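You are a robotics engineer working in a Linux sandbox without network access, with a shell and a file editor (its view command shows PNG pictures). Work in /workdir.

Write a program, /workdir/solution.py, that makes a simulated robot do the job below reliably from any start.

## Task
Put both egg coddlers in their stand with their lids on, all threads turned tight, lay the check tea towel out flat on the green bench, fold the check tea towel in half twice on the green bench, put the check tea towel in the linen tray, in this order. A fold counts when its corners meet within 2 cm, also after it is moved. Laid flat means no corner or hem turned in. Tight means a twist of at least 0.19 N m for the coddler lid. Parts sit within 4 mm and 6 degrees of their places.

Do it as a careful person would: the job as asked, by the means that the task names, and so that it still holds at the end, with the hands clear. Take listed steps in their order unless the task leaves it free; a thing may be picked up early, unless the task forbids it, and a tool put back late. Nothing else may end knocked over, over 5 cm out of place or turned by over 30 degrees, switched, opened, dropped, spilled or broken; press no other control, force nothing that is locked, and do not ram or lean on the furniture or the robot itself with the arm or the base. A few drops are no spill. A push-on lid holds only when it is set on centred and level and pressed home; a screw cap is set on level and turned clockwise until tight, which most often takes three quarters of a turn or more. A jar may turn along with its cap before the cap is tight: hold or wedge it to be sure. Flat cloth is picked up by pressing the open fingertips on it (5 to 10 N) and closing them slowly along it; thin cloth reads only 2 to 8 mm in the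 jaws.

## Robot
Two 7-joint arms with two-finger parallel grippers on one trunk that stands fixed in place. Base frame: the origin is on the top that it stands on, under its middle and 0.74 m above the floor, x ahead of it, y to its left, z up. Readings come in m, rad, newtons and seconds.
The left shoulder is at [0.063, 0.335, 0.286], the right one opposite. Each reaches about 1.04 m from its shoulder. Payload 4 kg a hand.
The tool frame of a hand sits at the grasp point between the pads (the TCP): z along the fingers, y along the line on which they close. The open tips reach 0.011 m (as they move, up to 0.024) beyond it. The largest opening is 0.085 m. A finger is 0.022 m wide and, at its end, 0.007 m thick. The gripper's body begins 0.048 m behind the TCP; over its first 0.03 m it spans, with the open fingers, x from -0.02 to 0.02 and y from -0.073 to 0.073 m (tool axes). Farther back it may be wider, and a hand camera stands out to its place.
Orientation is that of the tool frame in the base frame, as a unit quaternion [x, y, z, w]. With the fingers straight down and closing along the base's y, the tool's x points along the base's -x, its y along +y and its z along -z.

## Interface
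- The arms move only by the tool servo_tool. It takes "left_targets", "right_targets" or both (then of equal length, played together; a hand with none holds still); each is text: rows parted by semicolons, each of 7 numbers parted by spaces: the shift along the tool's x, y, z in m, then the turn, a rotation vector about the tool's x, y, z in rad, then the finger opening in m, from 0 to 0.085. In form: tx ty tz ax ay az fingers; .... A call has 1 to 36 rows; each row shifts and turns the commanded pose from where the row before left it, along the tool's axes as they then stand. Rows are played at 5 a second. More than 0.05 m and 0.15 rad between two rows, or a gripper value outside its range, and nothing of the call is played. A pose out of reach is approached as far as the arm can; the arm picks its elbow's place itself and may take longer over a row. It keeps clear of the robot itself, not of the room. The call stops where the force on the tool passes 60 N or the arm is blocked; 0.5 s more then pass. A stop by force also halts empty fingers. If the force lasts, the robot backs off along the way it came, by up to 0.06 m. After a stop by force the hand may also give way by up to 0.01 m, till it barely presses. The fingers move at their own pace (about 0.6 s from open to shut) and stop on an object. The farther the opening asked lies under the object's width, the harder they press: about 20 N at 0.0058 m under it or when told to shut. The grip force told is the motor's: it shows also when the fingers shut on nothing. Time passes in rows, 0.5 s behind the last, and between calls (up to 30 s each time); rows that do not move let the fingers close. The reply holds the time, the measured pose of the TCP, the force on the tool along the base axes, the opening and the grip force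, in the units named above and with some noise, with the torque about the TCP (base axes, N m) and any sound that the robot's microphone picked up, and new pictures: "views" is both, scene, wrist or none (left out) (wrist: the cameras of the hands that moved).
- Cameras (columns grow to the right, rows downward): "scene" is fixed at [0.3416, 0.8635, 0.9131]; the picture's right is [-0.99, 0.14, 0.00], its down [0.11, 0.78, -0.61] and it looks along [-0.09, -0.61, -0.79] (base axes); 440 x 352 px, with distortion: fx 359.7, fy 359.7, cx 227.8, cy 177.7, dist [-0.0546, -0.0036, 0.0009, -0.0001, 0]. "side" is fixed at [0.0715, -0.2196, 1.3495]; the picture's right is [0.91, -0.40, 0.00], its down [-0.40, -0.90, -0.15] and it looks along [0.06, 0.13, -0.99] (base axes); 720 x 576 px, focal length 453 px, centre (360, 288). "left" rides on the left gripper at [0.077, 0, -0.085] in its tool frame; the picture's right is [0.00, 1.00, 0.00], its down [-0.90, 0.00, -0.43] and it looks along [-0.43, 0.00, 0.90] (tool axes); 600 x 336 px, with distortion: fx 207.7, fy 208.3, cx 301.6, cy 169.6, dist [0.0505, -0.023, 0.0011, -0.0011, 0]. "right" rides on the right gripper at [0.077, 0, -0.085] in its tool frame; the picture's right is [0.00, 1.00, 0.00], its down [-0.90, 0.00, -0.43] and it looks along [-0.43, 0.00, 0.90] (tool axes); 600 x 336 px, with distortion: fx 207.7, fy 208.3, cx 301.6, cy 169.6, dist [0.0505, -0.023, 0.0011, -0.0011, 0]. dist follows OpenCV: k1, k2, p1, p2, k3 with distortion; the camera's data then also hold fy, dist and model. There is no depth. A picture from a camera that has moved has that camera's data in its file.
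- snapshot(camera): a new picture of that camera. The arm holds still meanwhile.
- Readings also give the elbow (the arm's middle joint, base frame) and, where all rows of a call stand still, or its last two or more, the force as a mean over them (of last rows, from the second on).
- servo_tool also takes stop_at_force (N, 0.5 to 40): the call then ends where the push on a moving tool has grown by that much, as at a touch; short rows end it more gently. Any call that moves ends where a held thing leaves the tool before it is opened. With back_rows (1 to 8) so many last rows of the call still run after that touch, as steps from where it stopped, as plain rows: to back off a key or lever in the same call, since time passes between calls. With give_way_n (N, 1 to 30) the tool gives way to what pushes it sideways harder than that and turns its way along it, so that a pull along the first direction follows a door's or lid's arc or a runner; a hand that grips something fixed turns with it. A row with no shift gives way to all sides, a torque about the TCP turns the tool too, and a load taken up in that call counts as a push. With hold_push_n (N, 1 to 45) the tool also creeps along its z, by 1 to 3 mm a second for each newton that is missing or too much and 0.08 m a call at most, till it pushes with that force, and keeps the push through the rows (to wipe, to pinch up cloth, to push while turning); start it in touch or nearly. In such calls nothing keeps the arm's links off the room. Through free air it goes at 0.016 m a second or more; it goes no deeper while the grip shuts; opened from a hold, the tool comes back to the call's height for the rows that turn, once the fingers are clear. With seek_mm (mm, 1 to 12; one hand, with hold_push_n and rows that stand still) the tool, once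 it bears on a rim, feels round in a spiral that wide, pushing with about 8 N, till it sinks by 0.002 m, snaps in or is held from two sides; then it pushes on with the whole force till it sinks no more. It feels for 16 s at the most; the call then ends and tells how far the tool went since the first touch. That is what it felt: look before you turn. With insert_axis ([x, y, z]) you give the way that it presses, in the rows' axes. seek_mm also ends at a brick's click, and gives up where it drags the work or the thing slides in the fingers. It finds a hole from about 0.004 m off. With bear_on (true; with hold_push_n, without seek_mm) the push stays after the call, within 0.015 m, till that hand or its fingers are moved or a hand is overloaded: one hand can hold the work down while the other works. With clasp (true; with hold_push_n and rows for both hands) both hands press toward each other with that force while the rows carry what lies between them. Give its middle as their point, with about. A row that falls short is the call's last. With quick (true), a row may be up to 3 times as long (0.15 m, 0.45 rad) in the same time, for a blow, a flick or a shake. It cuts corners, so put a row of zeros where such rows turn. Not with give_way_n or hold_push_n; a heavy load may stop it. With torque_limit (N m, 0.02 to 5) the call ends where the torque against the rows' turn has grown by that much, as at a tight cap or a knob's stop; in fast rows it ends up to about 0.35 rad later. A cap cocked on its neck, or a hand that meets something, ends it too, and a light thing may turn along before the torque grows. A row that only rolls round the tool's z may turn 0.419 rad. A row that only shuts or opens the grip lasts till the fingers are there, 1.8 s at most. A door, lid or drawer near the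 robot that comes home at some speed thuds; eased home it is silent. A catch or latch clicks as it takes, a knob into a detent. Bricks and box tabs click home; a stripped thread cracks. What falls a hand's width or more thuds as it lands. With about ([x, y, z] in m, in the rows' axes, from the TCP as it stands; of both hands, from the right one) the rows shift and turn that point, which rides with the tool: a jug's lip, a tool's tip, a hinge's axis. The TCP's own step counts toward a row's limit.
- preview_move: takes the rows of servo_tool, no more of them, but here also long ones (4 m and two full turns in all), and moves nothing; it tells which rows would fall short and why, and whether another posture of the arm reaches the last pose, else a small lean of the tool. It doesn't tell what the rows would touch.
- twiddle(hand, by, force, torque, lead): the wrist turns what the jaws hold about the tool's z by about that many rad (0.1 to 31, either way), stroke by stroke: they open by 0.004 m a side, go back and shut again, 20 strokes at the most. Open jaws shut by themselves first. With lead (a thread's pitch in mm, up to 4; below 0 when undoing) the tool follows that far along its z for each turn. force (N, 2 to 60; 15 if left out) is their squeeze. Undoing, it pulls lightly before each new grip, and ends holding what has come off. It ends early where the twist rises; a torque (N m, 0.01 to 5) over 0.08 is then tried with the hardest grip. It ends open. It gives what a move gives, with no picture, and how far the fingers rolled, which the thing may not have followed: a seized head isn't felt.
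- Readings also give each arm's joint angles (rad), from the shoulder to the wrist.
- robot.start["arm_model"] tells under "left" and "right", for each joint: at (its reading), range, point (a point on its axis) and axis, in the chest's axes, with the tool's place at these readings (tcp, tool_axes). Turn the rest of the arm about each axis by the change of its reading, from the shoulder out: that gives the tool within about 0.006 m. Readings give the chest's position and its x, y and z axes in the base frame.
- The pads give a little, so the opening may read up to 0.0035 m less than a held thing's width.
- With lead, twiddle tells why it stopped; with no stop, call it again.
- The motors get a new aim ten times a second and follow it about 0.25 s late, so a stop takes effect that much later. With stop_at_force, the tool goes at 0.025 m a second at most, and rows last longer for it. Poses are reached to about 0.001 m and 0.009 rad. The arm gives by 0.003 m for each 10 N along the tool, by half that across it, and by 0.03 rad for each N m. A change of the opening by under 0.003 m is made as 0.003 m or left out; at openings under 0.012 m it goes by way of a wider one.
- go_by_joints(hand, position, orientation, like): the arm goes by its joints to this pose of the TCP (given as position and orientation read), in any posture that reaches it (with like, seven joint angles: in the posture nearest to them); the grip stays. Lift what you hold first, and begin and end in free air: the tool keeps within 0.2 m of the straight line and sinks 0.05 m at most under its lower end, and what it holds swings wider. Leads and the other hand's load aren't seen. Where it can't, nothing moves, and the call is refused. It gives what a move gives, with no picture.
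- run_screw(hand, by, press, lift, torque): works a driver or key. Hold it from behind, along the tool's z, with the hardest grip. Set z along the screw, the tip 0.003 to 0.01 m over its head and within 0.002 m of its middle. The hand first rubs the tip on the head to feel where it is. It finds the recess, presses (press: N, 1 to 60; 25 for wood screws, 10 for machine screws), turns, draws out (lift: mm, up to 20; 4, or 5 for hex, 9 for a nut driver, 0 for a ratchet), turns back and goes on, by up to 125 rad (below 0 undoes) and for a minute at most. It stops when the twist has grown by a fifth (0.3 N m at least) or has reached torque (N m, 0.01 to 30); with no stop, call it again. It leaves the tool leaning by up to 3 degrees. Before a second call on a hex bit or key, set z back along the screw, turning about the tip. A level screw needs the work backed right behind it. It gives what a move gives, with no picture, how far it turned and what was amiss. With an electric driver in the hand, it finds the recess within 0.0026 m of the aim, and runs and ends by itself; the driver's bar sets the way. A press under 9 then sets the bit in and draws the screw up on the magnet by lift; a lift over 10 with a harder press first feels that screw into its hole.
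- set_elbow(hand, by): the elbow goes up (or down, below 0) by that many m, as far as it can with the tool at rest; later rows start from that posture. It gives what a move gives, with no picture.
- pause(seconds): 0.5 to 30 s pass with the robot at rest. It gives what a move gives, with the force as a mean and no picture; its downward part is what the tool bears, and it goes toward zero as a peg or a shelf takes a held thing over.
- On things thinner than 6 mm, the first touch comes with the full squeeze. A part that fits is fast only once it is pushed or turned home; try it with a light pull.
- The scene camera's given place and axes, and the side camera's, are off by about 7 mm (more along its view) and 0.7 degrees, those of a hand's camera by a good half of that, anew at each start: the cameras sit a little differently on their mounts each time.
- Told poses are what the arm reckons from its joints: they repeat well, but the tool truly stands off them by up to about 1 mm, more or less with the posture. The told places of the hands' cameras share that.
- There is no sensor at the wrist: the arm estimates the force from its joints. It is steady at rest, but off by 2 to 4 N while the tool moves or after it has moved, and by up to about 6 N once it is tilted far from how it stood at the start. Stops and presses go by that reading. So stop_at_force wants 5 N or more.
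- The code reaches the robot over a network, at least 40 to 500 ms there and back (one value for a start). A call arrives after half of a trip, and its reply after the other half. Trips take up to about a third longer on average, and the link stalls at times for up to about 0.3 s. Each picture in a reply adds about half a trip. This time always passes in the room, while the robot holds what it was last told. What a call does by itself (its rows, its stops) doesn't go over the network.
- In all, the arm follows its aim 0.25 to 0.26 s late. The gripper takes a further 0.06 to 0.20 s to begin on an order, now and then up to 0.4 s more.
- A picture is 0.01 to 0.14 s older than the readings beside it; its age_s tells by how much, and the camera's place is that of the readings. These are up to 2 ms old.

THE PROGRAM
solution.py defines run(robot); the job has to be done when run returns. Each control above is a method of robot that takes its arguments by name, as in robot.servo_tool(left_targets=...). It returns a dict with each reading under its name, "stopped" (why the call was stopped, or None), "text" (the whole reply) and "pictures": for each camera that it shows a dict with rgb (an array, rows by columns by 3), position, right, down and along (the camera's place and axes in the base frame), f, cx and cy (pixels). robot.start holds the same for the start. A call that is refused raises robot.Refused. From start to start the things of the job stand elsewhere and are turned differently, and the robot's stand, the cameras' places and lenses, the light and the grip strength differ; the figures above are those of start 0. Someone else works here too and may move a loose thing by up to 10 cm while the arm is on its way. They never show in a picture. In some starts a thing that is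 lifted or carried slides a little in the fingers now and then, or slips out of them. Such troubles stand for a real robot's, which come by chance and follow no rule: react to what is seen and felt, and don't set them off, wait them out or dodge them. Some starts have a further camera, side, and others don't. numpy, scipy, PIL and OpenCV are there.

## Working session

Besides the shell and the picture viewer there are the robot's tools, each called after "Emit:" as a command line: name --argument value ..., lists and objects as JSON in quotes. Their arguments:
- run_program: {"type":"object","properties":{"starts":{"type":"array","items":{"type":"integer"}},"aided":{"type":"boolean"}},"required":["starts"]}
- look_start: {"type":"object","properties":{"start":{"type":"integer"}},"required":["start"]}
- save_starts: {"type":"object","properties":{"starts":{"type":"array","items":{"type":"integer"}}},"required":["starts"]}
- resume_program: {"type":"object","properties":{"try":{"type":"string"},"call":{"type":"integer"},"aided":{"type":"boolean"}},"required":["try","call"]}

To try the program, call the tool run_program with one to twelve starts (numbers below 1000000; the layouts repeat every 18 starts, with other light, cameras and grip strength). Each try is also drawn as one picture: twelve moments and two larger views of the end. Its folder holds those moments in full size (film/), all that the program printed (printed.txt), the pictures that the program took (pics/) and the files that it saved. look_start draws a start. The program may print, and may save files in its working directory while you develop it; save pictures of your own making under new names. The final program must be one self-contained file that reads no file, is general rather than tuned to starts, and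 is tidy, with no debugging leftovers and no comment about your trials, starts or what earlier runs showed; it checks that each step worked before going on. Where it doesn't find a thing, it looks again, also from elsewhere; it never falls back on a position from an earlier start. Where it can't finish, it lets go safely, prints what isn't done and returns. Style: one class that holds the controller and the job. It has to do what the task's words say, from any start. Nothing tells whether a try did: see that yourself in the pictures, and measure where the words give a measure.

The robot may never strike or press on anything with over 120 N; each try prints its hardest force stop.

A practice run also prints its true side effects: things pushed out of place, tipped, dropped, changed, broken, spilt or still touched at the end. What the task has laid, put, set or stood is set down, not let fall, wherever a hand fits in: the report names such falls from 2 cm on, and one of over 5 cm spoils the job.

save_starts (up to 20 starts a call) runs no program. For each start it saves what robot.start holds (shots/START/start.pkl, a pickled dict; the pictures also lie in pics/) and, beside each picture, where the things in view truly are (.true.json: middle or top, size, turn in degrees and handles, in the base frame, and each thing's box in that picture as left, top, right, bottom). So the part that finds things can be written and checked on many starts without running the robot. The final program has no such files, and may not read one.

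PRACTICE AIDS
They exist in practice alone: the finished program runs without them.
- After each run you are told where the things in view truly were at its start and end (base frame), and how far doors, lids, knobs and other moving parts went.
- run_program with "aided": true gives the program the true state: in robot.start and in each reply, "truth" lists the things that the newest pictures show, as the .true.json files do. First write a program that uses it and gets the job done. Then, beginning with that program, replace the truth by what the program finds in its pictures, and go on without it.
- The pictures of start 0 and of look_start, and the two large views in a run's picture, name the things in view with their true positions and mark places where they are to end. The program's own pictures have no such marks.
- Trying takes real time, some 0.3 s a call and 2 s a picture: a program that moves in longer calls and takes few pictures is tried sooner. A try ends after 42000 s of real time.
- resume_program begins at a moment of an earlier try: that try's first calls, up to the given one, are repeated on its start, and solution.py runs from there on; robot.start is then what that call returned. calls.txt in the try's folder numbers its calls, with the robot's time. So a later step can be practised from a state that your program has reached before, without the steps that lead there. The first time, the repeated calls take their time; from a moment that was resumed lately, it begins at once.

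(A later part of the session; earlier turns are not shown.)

```bash
cd /workdir; cat > show_starts.py <<'E'
import pickle, json, numpy as np, cv2, glob
for s in range(18):
    d=pickle.load(open(f'shots/{s}/start.pkl','rb'))
    print('---',s, list(d['pictures']), 'chest',d['chest position'], 'L',d['left_position'],d['left_orientation'],'R',d['right_position'],d['right_orientation'])
    for c in ('scene','side'):
        if c in d['pictures']:
            p=d['pictures'][c]; print('  ',c,p['position'],p['along'],p['f'],p['rgb'].shape)
    seen={}
    for f in sorted(glob.glob(f'shots/{s}/pics/*.true.json')):
        for t in json.load(open(f))['things']:
            t.pop('box',None)
            seen[json.dumps(t)]=t
    for t in seen.values():
        print('    ',t)
E
python3 show_starts.py
```

```text
--- 0 ['scene', 'right', 'left', 'side'] chest [0.0002, -0.0, 0.2859] L [0.5061, 0.3697, 0.3334] [0.0, 1.0, 0.0, 0.0] R [0.5363, -0.088, 0.2748] [0.0, 1.0, 0.0, 0.0]
   scene [0.3416 0.8635 0.9131] [-0.0878 -0.6056 -0.7909] 359.7 (352, 440, 3)
   side [ 0.0715 -0.2196  1.3495] [ 0.0593  0.1339 -0.9892] 453.4 (576, 720, 3)
     {'name': 'coddler stand', 'centre': [0.172, 0.228, 0.01], 'size': [0.072, 0.144, 0.02], 'yaw': -160.0, 'tilt': 0, 'foot_top_z': [0.0, 0.02]}
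     {'name': 'egg coddler', 'centre': [0.439, 0.31, 0.029], 'size': [0.054, 0.053, 0.058], 'yaw': 176.0, 'tilt': 0, 'foot_top_z': [0.0, 0.058]}
     {'name': 'egg coddler', 'centre': [0.455, 0.396, 0.029], 'size': [0.054, 0.053, 0.058], 'yaw': 30.0, 'tilt': 0, 'foot_top_z': [0.0, 0.058]}
     {'name': 'coddler lid', 'centre': [0.254, 0.41, 0.018], 'size': [0.058, 0.058, 0.035], 'yaw': -158.0, 'tilt': 0, 'foot_top_z': [0.0, 0.035]}
     {'name': 'coddler lid', 'centre': [0.309, 0.297, 0.018], 'size': [0.058, 0.058, 0.035], 'yaw': 40.0, 'tilt': 0, 'foot_top_z': [0.0, 0.035]}
     {'name': 'check tea towel', 'centre': [0.302, -0.044, 0.018], 'corners': [[0.358, 0.062, 0.013], [0.205, -0.01, 0.015], [0.277, -0.173, 0.016], [0.389, -0.141, 0.001]], 'top_z': 0.055, 'own_corners': [[0.331, 0.069, 0.003], [0.247, 0.047, 0.001], [0.262, 0.001, 0.034], [0.377, -0.112, 0.001]], 'lies_open': 0.24}
     {'name': 'green bench', 'top': [0.235, -0.05, 0.0], 'size': [1.18, 0.68], 'yaw': 90.0}
     {'name': 'dry tray', 'top': [0.339, -0.406, 0.006], 'size': [0.201, 0.261], 'yaw': 116.0}
--- 1 ['scene', 'right', 'left', 'side'] chest [0.0001, -0.0001, 0.2857] L [0.44, 0.3194, 0.2921] [0.001, 1.0, 0.001, 0.0] R [0.3678, -0.0755, 0.3427] [0.0, 1.0, 0.0, -0.001]
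   scene [ 0.9879 -0.2049  0.9619] [-0.6638  0.1817 -0.7255] 327.8 (352, 440, 3)
   side [0.0586 0.211  1.3292] [ 0.0743 -0.198  -0.9774] 727.4 (576, 720, 3)
     {'name': 'coddler stand', 'centre': [0.287, 0.205, 0.01], 'size': [0.072, 0.144, 0.02], 'yaw': 6.0, 'tilt': 0, 'foot_top_z': [0.0, 0.02]}
     {'name': 'egg coddler', 'centre': [0.385, 0.14, 0.029], 'size': [0.054, 0.053, 0.058], 'yaw': 111.0, 'tilt': 0, 'foot_top_z': [0.0, 0.058]}
     {'name': 'egg coddler', 'centre': [0.151, 0.212, 0.029], 'size': [0.054, 0.053, 0.058], 'yaw': 119.0, 'tilt': 0, 'foot_top_z': [0.0, 0.058]}
     {'name': 'coddler lid', 'centre': [0.225, 0.377, 0.018], 'size': [0.058, 0.058, 0.035], 'yaw': -158.0, 'tilt': 0, 'foot_top_z': [0.0, 0.035]}
     {'name': 'coddler lid', 'centre': [0.338, 0.357, 0.018], 'size': [0.058, 0.058, 0.035], 'yaw': -104.0, 'tilt': 0, 'foot_top_z': [0.0, 0.035]}
     {'name': 'check tea towel', 'centre': [0.319, -0.029, 0.02], 'corners': [[0.38, 0.07, 0.004], [0.206, -0.025, 0.014], [0.321, -0.169, 0.015], [0.435, -0.127, 0.001]], 'top_z': 0.063, 'own_corners': [[0.38, 0.07, 0.004], [0.291, 0.074, 0.001], [0.296, 0.003, 0.059], [0.435, -0.127, 0.001]], 'lies_open': 0.27}
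     {'name': 'green bench', 'top': [0.185, -0.05, 0.0], 'size': [1.18, 0.68], 'yaw': 90.0}
     {'name': 'dry tray', 'top': [0.276, -0.392, 0.006], 'size': [0.201, 0.261], 'yaw': 78.0}
--- 2 ['scene', 'right', 'left', 'side'] chest [0.0002, 0.0, 0.2858] L [0.3898, 0.5557, 0.3454] [0.0, 1.0, -0.001, 0.001] R [0.3761, 0.0101, 0.2999] [-0.001, 1.0, 0.001, 0.001]
   scene [1.0052 0.3521 0.8674] [-0.6578 -0.1697 -0.7338] 352.6 (352, 440, 3)
   side [ 0.1861 -0.0385  1.3671] [-0.0085  0.0504 -0.9987] 545.8 (576, 720, 3)
     {'name': 'coddler stand', 'centre': [0.307, 0.481, 0.01], 'size': [0.072, 0.144, 0.02], 'yaw': -20.0, 'tilt': 0, 'foot_top_z': [0.0, 0.02]}
     {'name': 'egg coddler', 'centre': [0.391, 0.266, 0.029], 'size': [0.054, 0.053, 0.058], 'yaw': -140.0, 'tilt': 0, 'foot_top_z': [0.0, 0.058]}
     {'name': 'egg coddler', 'centre': [0.18, 0.189, 0.029], 'size': [0.054, 0.053, 0.058], 'yaw': 110.0, 'tilt': 0, 'foot_top_z': [0.0, 0.058]}
     {'name': 'coddler lid', 'centre': [0.157, 0.433, 0.018], 'size': [0.058, 0.058, 0.035], 'yaw': 180.0, 'tilt': 0, 'foot_top_z': [0.0, 0.035]}
     {'name': 'coddler lid', 'centre': [0.469, 0.365, 0.018], 'size': [0.058, 0.058, 0.035], 'yaw': -25.0, 'tilt': 0, 'foot_top_z': [0.0, 0.035]}
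     {'name': 'check tea towel', 'centre': [0.323, 0.003, 0.02], 'corners': [[0.321, 0.119, 0.005], [0.207, -0.043, 0.002], [0.383, -0.129, 0.01], [0.388, 0.09, 0.001]], 'top_z': 0.067, 'own_corners': [[0.321, 0.119, 0.005], [0.256, 0.06, 0.001], [0.232, -0.005, 0.001], [0.424, -0.074, 0.001]], 'lies_open': 0.23}
     {'name': 'green bench', 'top': [0.185, 0.0, 0.0], 'size': [1.18, 0.68], 'yaw': 90.0}
     {'name': 'dry tray', 'top': [0.289, -0.333, 0.006], 'size': [0.201, 0.261], 'yaw': 91.0}
--- 3 ['scene', 'right', 'left', 'side'] chest [0.0001, 0.0, 0.2859] L [0.41, 0.3568, 0.3122] [0.0, 1.0, 0.0, 0.0] R [0.4525, -0.0825, 0.3123] [0.0, 1.0, 0.0, 0.001]
   scene [1.06   0.379  0.7469] [-0.7016 -0.2763 -0.6568] 388.8 (352, 440, 3)
   side [0.0287 0.2603 1.3149] [ 0.0875 -0.2373 -0.9675] 640.3 (576, 720, 3)
     {'name': 'coddler stand', 'centre': [0.233, 0.194, 0.01], 'size': [0.072, 0.144, 0.02], 'yaw': -174.0, 'tilt': 0, 'foot_top_z': [0.0, 0.02]}
     {'name': 'egg coddler', 'centre': [0.306, 0.331, 0.029], 'size': [0.054, 0.053, 0.058], 'yaw': 108.0, 'tilt': 0, 'foot_top_z': [0.0, 0.058]}
     {'name': 'egg coddler', 'centre': [0.43, 0.091, 0.029], 'size': [0.054, 0.053, 0.058], 'yaw': -15.0, 'tilt': 0, 'foot_top_z': [0.0, 0.058]}
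     {'name': 'coddler lid', 'centre': [0.303, 0.452, 0.018], 'size': [0.058, 0.058, 0.035], 'yaw': -150.0, 'tilt': 0, 'foot_top_z': [0.0, 0.035]}
     {'name': 'coddler lid', 'centre': [0.397, 0.296, 0.018], 'size': [0.058, 0.058, 0.035], 'yaw': 34.0, 'tilt': 0, 'foot_top_z': [0.0, 0.035]}
     {'name': 'check tea towel', 'centre': [0.267, -0.042, 0.018], 'corners': [[0.251, 0.08, 0.001], [0.19, -0.122, 0.02], [0.321, -0.195, 0.001], [0.364, -0.005, 0.013]], 'top_z': 0.056, 'own_corners': [[0.324, 0.052, 0.013], [0.251, 0.08, 0.001], [0.256, 0.006, 0.039], [0.321, -0.195, 0.001]], 'lies_open': 0.26}
     {'name': 'green bench', 'top': [0.185, -0.05, 0.0], 'size': [1.18, 0.68], 'yaw': 90.0}
     {'name': 'dry tray', 'top': [0.335, -0.372, 0.006], 'size': [0.201, 0.261], 'yaw': 68.0}
     {'name': 'linen tray', 'centre': [0.335, -0.372, 0.015], 'size': [0.215, 0.275, 0.03], 'yaw': 68.0, 'tilt': 0, 'foot_top_z': [0.0, 0.03]}
--- 4 ['scene', 'right', 'left', 'side'] chest [-0.0, 0.0, 0.2859] L [0.508, 0.3677, 0.3194] [0.0, 1.0, 0.0, 0.0] R [0.4581, -0.0363, 0.2468] [0.0, 1.0, 0.0, 0.0]
   scene [ 1.1552 -0.2133  1.2915] [-0.6149  0.1368 -0.7766] 419.5 (352, 440, 3)
   side [ 0.0619 -0.152   1.3581] [ 0.1156  0.0537 -0.9918] 525.1 (576, 720, 3)
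     {'name': 'coddler stand', 'centre': [0.195, 0.207, 0.01], 'size': [0.072, 0.144, 0.02], 'yaw': -172.0, 'tilt': 0, 'foot_top_z': [0.0, 0.02]}
     {'name': 'egg coddler', 'centre': [0.18, 0.351, 0.029], 'size': [0.054, 0.053, 0.058], 'yaw': 177.0, 'tilt': 0, 'foot_top_z': [0.0, 0.058]}
     {'name': 'egg coddler', 'centre': [0.37, 0.184, 0.029], 'size': [0.054, 0.053, 0.058], 'yaw': -168.0, 'tilt': 0, 'foot_top_z': [0.0, 0.058]}
     {'name': 'coddler lid', 'centre': [0.342, 0.434, 0.018], 'size': [0.058, 0.058, 0.035], 'yaw': -128.0, 'tilt': 0, 'foot_top_z': [0.0, 0.035]}
     {'name': 'coddler lid', 'centre': [0.432, 0.357, 0.018], 'size': [0.058, 0.058, 0.035], 'yaw': -94.0, 'tilt': 0, 'foot_top_z': [0.0, 0.035]}
     {'name': 'check tea towel', 'centre': [0.278, -0.114, 0.018], 'corners': [[0.25, 0.0, 0.001], [0.257, -0.251, 0.015], [0.369, -0.23, 0.001], [0.36, -0.021, 0.007]], 'top_z': 0.059, 'own_corners': [[0.336, -0.007, 0.002], [0.25, 0.0, 0.001], [0.272, -0.075, 0.041], [0.369, -0.23, 0.001]], 'lies_open': 0.26}
     {'name': 'green bench', 'top': [0.185, -0.05, 0.0], 'size': [1.18, 0.68], 'yaw': 90.0}
     {'name': 'dry tray', 'top': [0.335, -0.413, 0.006], 'size': [0.201, 0.261], 'yaw': 78.0}
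--- 5 ['scene', 'right', 'left', 'side'] chest [-0.0002, -0.0, 0.2855] L [0.4938, 0.3472, 0.3379] [0.0, 1.0, -0.001, 0.0] R [0.4517, -0.0853, 0.2552] [0.0, 1.0, -0.001, -0.001]
   scene [ 1.1574 -0.2548  0.7651] [-0.7608  0.2617 -0.5939] 316.2 (352, 440, 3)
   side [ 0.3247 -0.1387  1.3452] [-0.1047  0.0447 -0.9935] 650.7 (576, 720, 3)
     {'name': 'coddler stand', 'centre': [0.173, 0.091, 0.01], 'size': [0.072, 0.144, 0.02], 'yaw': -104.0, 'tilt': 0, 'foot_top_z': [0.0, 0.02]}
     {'name': 'egg coddler', 'centre': [0.389, 0.238, 0.029], 'size': [0.054, 0.053, 0.058], 'yaw': 61.0, 'tilt': 0, 'foot_top_z': [0.0, 0.058]}
     {'name': 'egg coddler', 'centre': [0.228, 0.263, 0.029], 'size': [0.054, 0.053, 0.058], 'yaw': 68.0, 'tilt': 0, 'foot_top_z': [0.0, 0.058]}
     {'name': 'coddler lid', 'centre': [0.454, 0.36, 0.018], 'size': [0.058, 0.058, 0.035], 'yaw': 57.0, 'tilt': 0, 'foot_top_z': [0.0, 0.035]}
     {'name': 'coddler lid', 'centre': [0.311, 0.5, 0.018], 'size': [0.058, 0.058, 0.035], 'yaw': -93.0, 'tilt': 0, 'foot_top_z': [0.0, 0.035]}
     {'name': 'check tea towel', 'centre': [0.309, -0.007, 0.02], 'corners': [[0.292, 0.107, 0.001], [0.244, -0.108, 0.021], [0.388, -0.133, 0.001], [0.391, 0.078, 0.016]], 'top_z': 0.066, 'own_corners': [[0.371, 0.093, 0.003], [0.292, 0.107, 0.001], [0.278, 0.037, 0.049], [0.388, -0.133, 0.001]], 'lies_open': 0.26}
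     {'name': 'dry tray', 'top': [0.399, -0.305, 0.006], 'size': [0.201, 0.261], 'yaw': 78.0}
     {'name': 'linen tray', 'centre': [0.399, -0.305, 0.015], 'size': [0.215, 0.275, 0.03], 'yaw': 78.0, 'tilt': 0, 'foot_top_z': [0.0, 0.03]}
--- 6 ['scene', 'right', 'left', 'side'] chest [0.0, 0.0002, 0.2858] L [0.4966, 0.383, 0.265] [0.001, 1.0, 0.0, 0.0] R [0.451, -0.0897, 0.2566] [0.0, 1.0, 0.0, 0.0]
   scene [ 0.9801 -0.4888  0.9156] [-0.6033  0.3542 -0.7145] 317.1 (352, 440, 3)
   side [ 0.2157 -0.1481  1.3536] [-0.0216  0.0532 -0.9984] 693.7 (576, 720, 3)
     {'name': 'coddler stand', 'centre': [0.388, 0.156, 0.01], 'size': [0.072, 0.144, 0.02], 'yaw': -58.0, 'tilt': 0, 'foot_top_z': [0.0, 0.02]}
     {'name': 'egg coddler', 'centre': [0.222, 0.311, 0.029], 'size': [0.054, 0.053, 0.058], 'yaw': -88.0, 'tilt': 0, 'foot_top_z': [0.0, 0.058]}
     {'name': 'egg coddler', 'centre': [0.329, 0.336, 0.029], 'size': [0.054, 0.053, 0.058], 'yaw': 21.0, 'tilt': 0, 'foot_top_z': [0.0, 0.058]}
     {'name': 'coddler lid', 'centre': [0.442, 0.28, 0.018], 'size': [0.058, 0.058, 0.035], 'yaw': -55.0, 'tilt': 0, 'foot_top_z': [0.0, 0.035]}
     {'name': 'coddler lid', 'centre': [0.448, 0.433, 0.018], 'size': [0.058, 0.058, 0.035], 'yaw': -32.0, 'tilt': 0, 'foot_top_z': [0.0, 0.035]}
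     {'name': 'check tea towel', 'centre': [0.382, -0.102, 0.018], 'corners': [[0.367, 0.015, 0.001], [0.307, -0.196, 0.021], [0.396, -0.266, 0.001], [0.48, -0.058, 0.021]], 'top_z': 0.053, 'own_corners': [[0.45, -0.004, 0.01], [0.367, 0.015, 0.001], [0.339, -0.024, 0.001], [0.396, -0.266, 0.001]], 'lies_open': 0.27}
     {'name': 'green bench', 'top': [0.235, -0.05, 0.0], 'size': [1.18, 0.68], 'yaw': 90.0}
     {'name': 'dry tray', 'top': [0.391, -0.386, 0.006], 'size': [0.201, 0.261], 'yaw': 62.0}
     {'name': 'linen tray', 'centre': [0.391, -0.386, 0.015], 'size': [0.215, 0.275, 0.03], 'yaw': 62.0, 'tilt': 0, 'foot_top_z': [0.0, 0.03]}
--- 7 ['scene', 'right', 'left', 'side'] chest [0.0, -0.0, 0.2858] L [0.4539, 0.298, 0.3363] [0.0, 1.0, 0.0, 0.0] R [0.4514, -0.0875, 0.2492] [0.0, 1.0, 0.0, 0.0]
   scene [ 0.9602 -0.5885  0.8718] [-0.6229  0.4366 -0.6492] 317.1 (352, 440, 3)
   side [0.0153 0.2319 1.3065] [ 0.1577 -0.2469 -0.9561] 701.7 (576, 720, 3)
     {'name': 'coddler stand', 'centre': [0.317, 0.423, 0.01], 'size': [0.072, 0.144, 0.02], 'yaw': -25.0, 'tilt': 0, 'foot_top_z': [0.0, 0.02]}
     {'name': 'egg coddler', 'centre': [0.093, 0.165, 0.029], 'size': [0.054, 0.053, 0.058], 'yaw': 59.0, 'tilt': 0, 'foot_top_z': [0.0, 0.058]}
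     {'name': 'egg coddler', 'centre': [0.393, 0.076, 0.029], 'size': [0.054, 0.053, 0.058], 'yaw': 106.0, 'tilt': 0, 'foot_top_z': [0.0, 0.058]}
     {'name': 'coddler lid', 'centre': [0.492, 0.2, 0.018], 'size': [0.058, 0.058, 0.035], 'yaw': -167.0, 'tilt': 0, 'foot_top_z': [0.0, 0.035]}
     {'name': 'coddler lid', 'centre': [0.483, 0.333, 0.018], 'size': [0.058, 0.058, 0.035], 'yaw': -73.0, 'tilt': 0, 'foot_top_z': [0.0, 0.035]}
     {'name': 'check tea towel', 'centre': [0.368, -0.141, 0.02], 'corners': [[0.394, -0.034, 0.016], [0.293, -0.061, 0.001], [0.388, -0.262, 0.014], [0.486, -0.209, 0.001]], 'top_z': 0.063, 'own_corners': [[0.368, -0.029, 0.005], [0.293, -0.061, 0.001], [0.345, -0.124, 0.061], [0.486, -0.209, 0.001]], 'lies_open': 0.25}
     {'name': 'green bench', 'top': [0.235, -0.05, 0.0], 'size': [1.18, 0.68], 'yaw': 90.0}
     {'name': 'dry tray', 'top': [0.297, -0.435, 0.006], 'size': [0.201, 0.261], 'yaw': 76.0}
--- 8 ['scene', 'right', 'left', 'side'] chest [-0.0, 0.0001, 0.2859] L [0.4773, 0.5317, 0.3348] [0.0, 1.0, 0.0, 0.0] R [0.3762, -0.0079, 0.3104] [0.0, 1.0, 0.0, 0.0]
   scene [ 1.0442 -0.0967  0.9509] [-0.6773  0.1797 -0.7134] 326.8 (352, 440, 3)
   side [0.0345 0.0104 1.3649] [ 0.1459 -0.0449 -0.9883] 691.4 (576, 720, 3)
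     {'name': 'coddler stand', 'centre': [0.251, 0.275, 0.01], 'size': [0.072, 0.144, 0.02], 'yaw': -127.0, 'tilt': 0, 'foot_top_z': [0.0, 0.02]}
     {'name': 'egg coddler', 'centre': [0.326, 0.482, 0.029], 'size': [0.054, 0.053, 0.058], 'yaw': 47.0, 'tilt': 0, 'foot_top_z': [0.0, 0.058]}
     {'name': 'egg coddler', 'centre': [0.178, 0.399, 0.029], 'size': [0.054, 0.053, 0.058], 'yaw': -104.0, 'tilt': 0, 'foot_top_z': [0.0, 0.058]}
     {'name': 'coddler lid', 'centre': [0.496, 0.233, 0.018], 'size': [0.058, 0.058, 0.035], 'yaw': -57.0, 'tilt': 0, 'foot_top_z': [0.0, 0.035]}
     {'name': 'coddler lid', 'centre': [0.399, 0.378, 0.018], 'size': [0.058, 0.058, 0.035], 'yaw': 52.0, 'tilt': 0, 'foot_top_z': [0.0, 0.035]}
     {'name': 'check tea towel', 'centre': [0.371, 0.056, 0.017], 'corners': [[0.412, 0.173, 0.012], [0.237, 0.003, 0.003], [0.323, -0.065, 0.001], [0.506, -0.045, 0.001]], 'top_z': 0.058, 'own_corners': [[0.386, 0.178, 0.003], [0.307, 0.142, 0.001], [0.237, 0.003, 0.003], [0.506, -0.045, 0.001]], 'lies_open': 0.31}
     {'name': 'green bench', 'top': [0.235, 0.05, 0.0], 'size': [1.18, 0.68], 'yaw': 90.0}
     {'name': 'dry tray', 'top': [0.313, -0.266, 0.006], 'size': [0.201, 0.261], 'yaw': 75.0}
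     {'name': 'linen tray', 'centre': [0.313, -0.266, 0.015], 'size': [0.215, 0.275, 0.03], 'yaw': 75.0, 'tilt': 0, 'foot_top_z': [0.0, 0.03]}
--- 9 ['scene', 'right', 'left', 'side'] chest [0.0001, -0.0, 0.2859] L [0.3873, 0.4557, 0.3277] [-0.001, 1.0, 0.0, 0.0] R [0.3753, -0.0241, 0.283] [0.0, 1.0, 0.0, 0.002]
   scene [ 1.0261 -0.016   0.9849] [-0.6327  0.0811 -0.7701] 340.1 (352, 440, 3)
   side [ 0.4133 -0.245   1.3147] [-0.1618  0.1858 -0.9692] 606.4 (576, 720, 3)
     {'name': 'coddler stand', 'centre': [0.445, 0.294, 0.01], 'size': [0.072, 0.144, 0.02], 'yaw': -162.0, 'tilt': 0, 'foot_top_z': [0.0, 0.02]}
     {'name': 'egg coddler', 'centre': [0.21, 0.293, 0.029], 'size': [0.054, 0.053, 0.058], 'yaw': 111.0, 'tilt': 0, 'foot_top_z': [0.0, 0.058]}
     {'name': 'egg coddler', 'centre': [0.315, 0.312, 0.029], 'size': [0.054, 0.053, 0.058], 'yaw': -66.0, 'tilt': 0, 'foot_top_z': [0.0, 0.058]}
     {'name': 'coddler lid', 'centre': [0.388, 0.481, 0.018], 'size': [0.058, 0.058, 0.035], 'yaw': -75.0, 'tilt': 0, 'foot_top_z': [0.0, 0.035]}
     {'name': 'coddler lid', 'centre': [0.205, 0.513, 0.018], 'size': [0.058, 0.058, 0.035], 'yaw': -36.0, 'tilt': 0, 'foot_top_z': [0.0, 0.035]}
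     {'name': 'check tea towel', 'centre': [0.325, 0.011, 0.02], 'corners': [[0.354, 0.118, 0.01], [0.216, 0.043, 0.003], [0.273, -0.104, 0.006], [0.392, -0.085, 0.001]], 'top_z': 0.069, 'own_corners': [[0.392, 0.099, 0.005], [0.311, 0.126, 0.001], [0.293, 0.044, 0.052], [0.392, -0.085, 0.001]], 'lies_open': 0.25}
     {'name': 'green bench', 'top': [0.235, 0.0, 0.0], 'size': [1.18, 0.68], 'yaw': 90.0}
     {'name': 'dry tray', 'top': [0.378, -0.295, 0.006], 'size': [0.201, 0.261], 'yaw': 89.0}
     {'name': 'linen tray', 'centre': [0.378, -0.295, 0.015], 'size': [0.215, 0.275, 0.03], 'yaw': 89.0, 'tilt': 0, 'foot_top_z': [0.0, 0.03]}
--- 10 ['scene', 'right', 'left', 'side'] chest [-0.0001, -0.0001, 0.2859] L [0.5255, 0.4005, 0.3094] [0.0, 1.0, 0.0, 0.0] R [0.4555, -0.0653, 0.2737] [0.0, 1.0, 0.0, 0.0]
   scene [ 1.1845 -0.2135  0.7575] [-0.8041  0.2098 -0.5562] 318.2 (352, 440, 3)
   side [0.4573 0.0332 1.3203] [-0.1752 -0.0607 -0.9827] 791.3 (576, 720, 3)
     {'name': 'coddler stand', 'centre': [0.149, 0.109, 0.01], 'size': [0.072, 0.144, 0.02], 'yaw': -48.0, 'tilt': 0, 'foot_top_z': [0.0, 0.02]}
     {'name': 'egg coddler', 'centre': [0.376, 0.311, 0.029], 'size': [0.054, 0.053, 0.058], 'yaw': 159.0, 'tilt': 0, 'foot_top_z': [0.0, 0.058]}
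     {'name': 'egg coddler', 'centre': [0.23, 0.337, 0.029], 'size': [0.054, 0.053, 0.058], 'yaw': -177.0, 'tilt': 0, 'foot_top_z': [0.0, 0.058]}
     {'name': 'coddler lid', 'centre': [0.349, 0.192, 0.018], 'size': [0.058, 0.058, 0.035], 'yaw': -161.0, 'tilt': 0, 'foot_top_z': [0.0, 0.035]}
     {'name': 'coddler lid', 'centre': [0.398, 0.428, 0.018], 'size': [0.058, 0.058, 0.035], 'yaw': 79.0, 'tilt': 0, 'foot_top_z': [0.0, 0.035]}
     {'name': 'check tea towel', 'centre': [0.309, -0.013, 0.017], 'corners': [[0.206, 0.045, 0.013], [0.231, -0.115, 0.01], [0.369, -0.128, 0.001], [0.408, 0.051, 0.012]], 'top_z': 0.059, 'own_corners': [[0.391, 0.074, 0.005], [0.307, 0.096, 0.001], [0.277, 0.044, 0.022], [0.369, -0.128, 0.001]], 'lies_open': 0.27}
     {'name': 'green bench', 'top': [0.235, -0.05, 0.0], 'size': [1.18, 0.68], 'yaw': 90.0}
     {'name': 'dry tray', 'top': [0.301, -0.405, 0.006], 'size': [0.201, 0.261], 'yaw': 110.0}
--- 11 ['scene', 'right', 'left', 'side'] chest [0.0001, -0.0001, 0.2859] L [0.4393, 0.4476, 0.3445] [0.0, 1.0, 0.001, 0.0] R [0.3764, 0.0027, 0.3149] [-0.001, 1.0, 0.001, 0.001]
   scene [ 1.3116 -0.4407  1.0899] [-0.6991  0.3038 -0.6472] 395.4 (352, 440, 3)
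   side [ 0.2808 -0.0701  1.3591] [-0.0707  0.0808 -0.9942] 611.0 (576, 720, 3)
     {'name': 'coddler stand', 'centre': [0.315, 0.295, 0.01], 'size': [0.072, 0.144, 0.02], 'yaw': 90.0, 'tilt': 0, 'foot_top_z': [0.0, 0.02]}
     {'name': 'egg coddler', 'centre': [0.209, 0.144, 0.029], 'size': [0.054, 0.053, 0.058], 'yaw': -68.0, 'tilt': 0, 'foot_top_z': [0.0, 0.058]}
     {'name': 'egg coddler', 'centre': [0.208, 0.404, 0.029], 'size': [0.054, 0.053, 0.058], 'yaw': -143.0, 'tilt': 0, 'foot_top_z': [0.0, 0.058]}
     {'name': 'coddler lid', 'centre': [0.522, 0.264, 0.018], 'size': [0.058, 0.058, 0.035], 'yaw': 27.0, 'tilt': 0, 'foot_top_z': [0.0, 0.035]}
     {'name': 'coddler lid', 'centre': [0.357, 0.493, 0.018], 'size': [0.058, 0.058, 0.035], 'yaw': 81.0, 'tilt': 0, 'foot_top_z': [0.0, 0.035]}
     {'name': 'check tea towel', 'centre': [0.308, 0.002, 0.018], 'corners': [[0.357, 0.117, 0.009], [0.242, 0.114, 0.001], [0.284, -0.127, 0.014], [0.406, -0.139, 0.001]], 'top_z': 0.058, 'own_corners': [[0.331, 0.125, 0.002], [0.242, 0.114, 0.001], [0.239, 0.024, 0.001], [0.403, -0.125, 0.001]], 'lies_open': 0.28}
     {'name': 'green bench', 'top': [0.235, 0.0, 0.0], 'size': [1.18, 0.68], 'yaw': 90.0}
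     {'name': 'dry tray', 'top': [0.367, -0.272, 0.006], 'size': [0.201, 0.261], 'yaw': 86.0}
     {'name': 'linen tray', 'centre': [0.367, -0.272, 0.015], 'size': [0.215, 0.275, 0.03], 'yaw': 86.0, 'tilt': 0, 'foot_top_z': [0.0, 0.03]}
--- 12 ['scene', 'right', 'left', 'side'] chest [0.0001, -0.0001, 0.2858] L [0.4907, 0.493, 0.3333] [0.0, 1.0, 0.0, 0.0] R [0.4564, -0.0572, 0.2778] [0.0, 1.0, 0.0, 0.001]
   scene [ 1.1402 -0.0966  0.7626] [-0.7987  0.1475 -0.5833] 315.1 (352, 440, 3)
   side [0.1925 0.0052 1.3603] [-0.0011 -0.0329 -0.9995] 533.6 (576, 720, 3)
     {'name': 'coddler stand', 'centre': [0.24, 0.231, 0.01], 'size': [0.072, 0.144, 0.02], 'yaw': -18.0, 'tilt': 0, 'foot_top_z': [0.0, 0.02]}
     {'name': 'egg coddler', 'centre': [0.433, 0.48, 0.029], 'size': [0.054, 0.053, 0.058], 'yaw': -126.0, 'tilt': 0, 'foot_top_z': [0.0, 0.058]}
     {'name': 'egg coddler', 'centre': [0.379, 0.114, 0.029], 'size': [0.054, 0.053, 0.058], 'yaw': 21.0, 'tilt': 0, 'foot_top_z': [0.0, 0.058]}
     {'name': 'coddler lid', 'centre': [0.26, 0.405, 0.018], 'size': [0.058, 0.058, 0.035], 'yaw': 23.0, 'tilt': 0, 'foot_top_z': [0.0, 0.035]}
     {'name': 'coddler lid', 'centre': [0.424, 0.349, 0.018], 'size': [0.058, 0.058, 0.035], 'yaw': -114.0, 'tilt': 0, 'foot_top_z': [0.0, 0.035]}
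     {'name': 'check tea towel', 'centre': [0.25, -0.127, 0.02], 'corners': [[0.326, -0.031, 0.006], [0.143, -0.107, 0.007], [0.174, -0.226, 0.021], [0.309, -0.235, 0.017]], 'top_z': 0.053, 'own_corners': [[0.326, -0.031, 0.006], [0.238, -0.015, 0.001], [0.239, -0.071, 0.037], [0.311, -0.23, 0.002]], 'lies_open': 0.23}
     {'name': 'green bench', 'top': [0.185, -0.05, 0.0], 'size': [1.18, 0.68], 'yaw': 90.0}
     {'name': 'dry tray', 'top': [0.341, -0.342, 0.006], 'size': [0.201, 0.261], 'yaw': 93.0}
     {'name': 'linen tray', 'centre': [0.341, -0.342, 0.015], 'size': [0.215, 0.275, 0.03], 'yaw': 93.0, 'tilt': 0, 'foot_top_z': [0.0, 0.03]}
--- 13 ['scene', 'right', 'left', 'side'] chest [-0.0001, 0.0001, 0.2858] L [0.4515, 0.4355, 0.2696] [-0.001, 1.0, 0.0, 0.001] R [0.3757, -0.023, 0.3412] [0.001, 1.0, 0.0, 0.0]
   scene [ 1.0245 -0.976   0.9892] [-0.5496  0.6073 -0.5738] 413.5 (352, 440, 3)
   side [ 0.5947 -0.1487  1.2735] [-0.3063  0.1377 -0.9419] 568.7 (576, 720, 3)
     {'name': 'coddler stand', 'centre': [0.338, 0.19, 0.01], 'size': [0.072, 0.144, 0.02], 'yaw': 159.0, 'tilt': 0, 'foot_top_z': [0.0, 0.02]}
     {'name': 'egg coddler', 'centre': [0.204, 0.492, 0.029], 'size': [0.054, 0.053, 0.058], 'yaw': 26.0, 'tilt': 0, 'foot_top_z': [0.0, 0.058]}
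     {'name': 'egg coddler', 'centre': [0.203, 0.406, 0.029], 'size': [0.054, 0.053, 0.058], 'yaw': 88.0, 'tilt': 0, 'foot_top_z': [0.0, 0.058]}
     {'name': 'coddler lid', 'centre': [0.386, 0.402, 0.018], 'size': [0.058, 0.058, 0.035], 'yaw': -138.0, 'tilt': 0, 'foot_top_z': [0.0, 0.035]}
     {'name': 'coddler lid', 'centre': [0.176, 0.218, 0.018], 'size': [0.058, 0.058, 0.035], 'yaw': -93.0, 'tilt': 0, 'foot_top_z': [0.0, 0.035]}
     {'name': 'check tea towel', 'centre': [0.339, -0.028, 0.019], 'corners': [[0.393, 0.067, 0.006], [0.233, -0.037, 0.009], [0.339, -0.163, 0.001], [0.446, -0.109, 0.004]], 'top_z': 0.068, 'own_corners': [[0.393, 0.067, 0.006], [0.308, 0.068, 0.001], [0.338, -0.05, 0.066], [0.446, -0.109, 0.004]], 'lies_open': 0.25}
     {'name': 'green bench', 'top': [0.235, 0.0, 0.0], 'size': [1.18, 0.68], 'yaw': 90.0}
     {'name': 'dry tray', 'top': [0.347, -0.326, 0.006], 'size': [0.201, 0.261], 'yaw': 75.0}
--- 14 ['scene', 'right', 'left', 'side'] chest [-0.0, -0.0001, 0.286] L [0.4525, 0.6012, 0.2445] [0.0, 1.0, 0.0, 0.0] R [0.3761, 0.0117, 0.3323] [0.0, 1.0, 0.0, 0.0]
   scene [ 1.0697 -0.1782  0.7193] [-0.7769  0.3488 -0.5242] 314.7 (352, 440, 3)
   side [-0.0215 -0.1384  1.2665] [ 0.0826  0.2145 -0.9732] 458.9 (576, 720, 3)
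     {'name': 'coddler stand', 'centre': [0.335, 0.437, 0.01], 'size': [0.072, 0.144, 0.02], 'yaw': 76.0, 'tilt': 0, 'foot_top_z': [0.0, 0.02]}
     {'name': 'egg coddler', 'centre': [0.257, 0.552, 0.029], 'size': [0.054, 0.053, 0.058], 'yaw': 33.0, 'tilt': 0, 'foot_top_z': [0.0, 0.058]}
     {'name': 'egg coddler', 'centre': [-0.009, 0.559, 0.029], 'size': [0.054, 0.053, 0.058], 'yaw': -120.0, 'tilt': 0, 'foot_top_z': [0.0, 0.058]}
     {'name': 'coddler lid', 'centre': [0.352, 0.695, 0.018], 'size': [0.058, 0.058, 0.035], 'yaw': 175.0, 'tilt': 0, 'foot_top_z': [0.0, 0.035]}
     {'name': 'coddler lid', 'centre': [0.083, 0.68, 0.018], 'size': [0.058, 0.058, 0.035], 'yaw': 138.0, 'tilt': 0, 'foot_top_z': [0.0, 0.035]}
     {'name': 'check tea towel', 'centre': [0.232, 0.213, 0.021], 'corners': [[0.116, 0.229, 0.015], [0.181, 0.103, 0.017], [0.327, 0.124, 0.002], [0.315, 0.295, 0.006]], 'top_z': 0.069, 'own_corners': [[0.304, 0.303, 0.003], [0.213, 0.316, 0.001], [0.193, 0.248, 0.053], [0.327, 0.124, 0.002]], 'lies_open': 0.25}
     {'name': 'green bench', 'top': [0.135, 0.2, 0.0], 'size': [1.18, 0.68], 'yaw': 90.0}
     {'name': 'dry tray', 'top': [0.244, -0.099, 0.006], 'size': [0.201, 0.261], 'yaw': 83.0}
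     {'name': 'linen tray', 'centre': [0.244, -0.099, 0.015], 'size': [0.215, 0.275, 0.03], 'yaw': 83.0, 'tilt': 0, 'foot_top_z': [0.0, 0.03]}
--- 15 ['scene', 'right', 'left', 'side'] chest [0.0, -0.0001, 0.2858] L [0.4626, 0.4617, 0.2581] [0.0, 1.0, 0.0, 0.001] R [0.3746, 0.033, 0.3044] [0.0, 1.0, 0.001, 0.0]
   scene [ 1.4055 -0.5201  0.9041] [-0.771   0.3586 -0.5263] 387.6 (352, 440, 3)
   side [ 0.2585 -0.2634  1.3359] [-0.0313  0.1597 -0.9867] 607.5 (576, 720, 3)
     {'name': 'coddler stand', 'centre': [0.201, 0.205, 0.01], 'size': [0.072, 0.144, 0.02], 'yaw': -16.0, 'tilt': 0, 'foot_top_z': [0.0, 0.02]}
     {'name': 'egg coddler', 'centre': [0.208, 0.376, 0.029], 'size': [0.054, 0.053, 0.058], 'yaw': -99.0, 'tilt': 0, 'foot_top_z': [0.0, 0.058]}
     {'name': 'egg coddler', 'centre': [0.284, 0.479, 0.029], 'size': [0.054, 0.053, 0.058], 'yaw': -91.0, 'tilt': 0, 'foot_top_z': [0.0, 0.058]}
     {'name': 'coddler lid', 'centre': [0.332, 0.342, 0.018], 'size': [0.058, 0.058, 0.035], 'yaw': -147.0, 'tilt': 0, 'foot_top_z': [0.0, 0.035]}
     {'name': 'coddler lid', 'centre': [0.381, 0.459, 0.018], 'size': [0.058, 0.058, 0.035], 'yaw': 8.0, 'tilt': 0, 'foot_top_z': [0.0, 0.035]}
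     {'name': 'check tea towel', 'centre': [0.324, -0.034, 0.02], 'corners': [[0.342, 0.073, 0.022], [0.246, 0.032, 0.001], [0.3, -0.136, 0.043], [0.437, -0.108, 0.001]], 'top_z': 0.057, 'own_corners': [[0.315, 0.077, 0.012], [0.246, 0.032, 0.001], [0.254, -0.006, 0.001], [0.437, -0.108, 0.001]], 'lies_open': 0.23}
     {'name': 'green bench', 'top': [0.235, 0.0, 0.0], 'size': [1.18, 0.68], 'yaw': 90.0}
     {'name': 'dry tray', 'top': [0.287, -0.413, 0.006], 'size': [0.201, 0.261], 'yaw': 97.0}
--- 16 ['scene', 'right', 'left', 'side'] chest [0.0002, -0.0001, 0.286] L [0.2056, 0.7807, 0.2529] [0.0, 1.0, -0.001, 0.0] R [0.373, 0.0476, 0.2935] [0.0, 1.0, 0.0, -0.001]
   scene [0.8446 0.9108 0.7277] [-0.5631 -0.468  -0.6811] 355.9 (352, 440, 3)
   side [0.5112 0.1346 1.2631] [-0.3086  0.029  -0.9508] 549.7 (576, 720, 3)
     {'name': 'coddler stand', 'centre': [0.036, 0.636, 0.01], 'size': [0.072, 0.144, 0.02], 'yaw': 49.0, 'tilt': 0, 'foot_top_z': [0.0, 0.02]}
     {'name': 'egg coddler', 'centre': [0.408, 0.57, 0.029], 'size': [0.054, 0.053, 0.058], 'yaw': 75.0, 'tilt': 0, 'foot_top_z': [0.0, 0.058]}
     {'name': 'egg coddler', 'centre': [0.185, 0.419, 0.029], 'size': [0.054, 0.053, 0.058], 'yaw': -87.0, 'tilt': 0, 'foot_top_z': [0.0, 0.058]}
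     {'name': 'coddler lid', 'centre': [0.262, 0.625, 0.018], 'size': [0.058, 0.058, 0.035], 'yaw': -167.0, 'tilt': 0, 'foot_top_z': [0.0, 0.035]}
     {'name': 'coddler lid', 'centre': [0.358, 0.682, 0.018], 'size': [0.058, 0.058, 0.035], 'yaw': 110.0, 'tilt': 0, 'foot_top_z': [0.0, 0.035]}
     {'name': 'check tea towel', 'centre': [0.259, 0.111, 0.019], 'corners': [[0.323, 0.209, 0.006], [0.173, 0.155, 0.027], [0.213, -0.034, 0.012], [0.334, -0.029, 0.001]], 'top_z': 0.063, 'own_corners': [[0.323, 0.209, 0.006], [0.238, 0.219, 0.001], [0.253, 0.127, 0.056], [0.334, -0.029, 0.001]], 'lies_open': 0.27}
     {'name': 'green bench', 'top': [0.135, 0.2, 0.0], 'size': [1.18, 0.68], 'yaw': 90.0}
     {'name': 'dry tray', 'top': [0.294, -0.182, 0.006], 'size': [0.201, 0.261], 'yaw': 97.0}
     {'name': 'linen tray', 'centre': [0.294, -0.182, 0.015], 'size': [0.215, 0.275, 0.03], 'yaw': 97.0, 'tilt': 0, 'foot_top_z': [0.0, 0.03]}
--- 17 ['scene', 'right', 'left', 'side'] chest [-0.0, -0.0, 0.2858] L [0.4896, 0.2368, 0.2579] [0.0, 1.0, 0.0, 0.0] R [0.4256, -0.1738, 0.3367] [0.0, 1.0, 0.0, 0.0]
   scene [ 0.7314 -0.8466  0.7966] [-0.5119  0.607  -0.6079] 333.7 (352, 440, 3)
   side [0.1901 0.203  1.3168] [ 0.0083 -0.2211 -0.9752] 657.0 (576, 720, 3)
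     {'name': 'coddler stand', 'centre': [0.174, 0.094, 0.01], 'size': [0.072, 0.144, 0.02], 'yaw': -15.0, 'tilt': 0, 'foot_top_z': [0.0, 0.02]}
     {'name': 'egg coddler', 'centre': [0.281, 0.302, 0.029], 'size': [0.054, 0.053, 0.058], 'yaw': 160.0, 'tilt': 0, 'foot_top_z': [0.0, 0.058]}
     {'name': 'egg coddler', 'centre': [0.331, 0.101, 0.029], 'size': [0.054, 0.053, 0.058], 'yaw': -116.0, 'tilt': 0, 'foot_top_z': [0.0, 0.058]}
     {'name': 'coddler lid', 'centre': [0.447, 0.333, 0.018], 'size': [0.058, 0.058, 0.035], 'yaw': -4.0, 'tilt': 0, 'foot_top_z': [0.0, 0.035]}
     {'name': 'coddler lid', 'centre': [0.426, 0.22, 0.018], 'size': [0.058, 0.058, 0.035], 'yaw': 43.0, 'tilt': 0, 'foot_top_z': [0.0, 0.035]}
     {'name': 'check tea towel', 'centre': [0.247, -0.13, 0.02], 'corners': [[0.309, -0.042, 0.011], [0.2, -0.038, 0.014], [0.226, -0.238, 0.02], [0.368, -0.195, 0.001]], 'top_z': 0.058, 'own_corners': [[0.242, -0.021, 0.008], [0.184, -0.094, 0.001], [0.213, -0.094, 0.031], [0.368, -0.195, 0.001]], 'lies_open': 0.23}
     {'name': 'green bench', 'top': [0.185, -0.05, 0.0], 'size': [1.18, 0.68], 'yaw': 90.0}
     {'name': 'dry tray', 'top': [0.299, -0.41, 0.006], 'size': [0.201, 0.261], 'yaw': 58.0}
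     {'name': 'linen tray', 'centre': [0.299, -0.41, 0.015], 'size': [0.215, 0.275, 0.03], 'yaw': 58.0, 'tilt': 0, 'foot_top_z': [0.0, 0.03]}
```

```bash
cd /workdir; mkdir -p view; python3 -c "
import cv2, numpy as np
for part in range(2):
    ims=[]
    for s in range(part*9,part*9+9):
        im=cv2.imread(f'shots/{s}/pics/000_scene.png'); im=cv2.resize(im,(550,440),interpolation=cv2.INTER_CUBIC)
        cv2.putText(im,str(s),(5,25),0,1,(0,255,255),2); ims.append(im)
    cv2.imwrite(f'view/scenes{part}.png',np.vstack([np.hstack(ims[i*3:i*3+3]) for i in range(3)]))
    ims=[]
    for s in range(part*9,part*9+9):
        im=cv2.imread(f'shots/{s}/pics/000_side.png'); im=cv2.resize(im,(600,480),interpolation=cv2.INTER_AREA)
        cv2.putText(im,str(s),(5,25),0,1,(0,255,255),2); ims.append(im)
    cv2.imwrite(f'view/sides{part}.png',np.vstack([np.hstack(ims[i*3:i*3+3]) for i in range(3)]))
"
```

```text
(no output)
```

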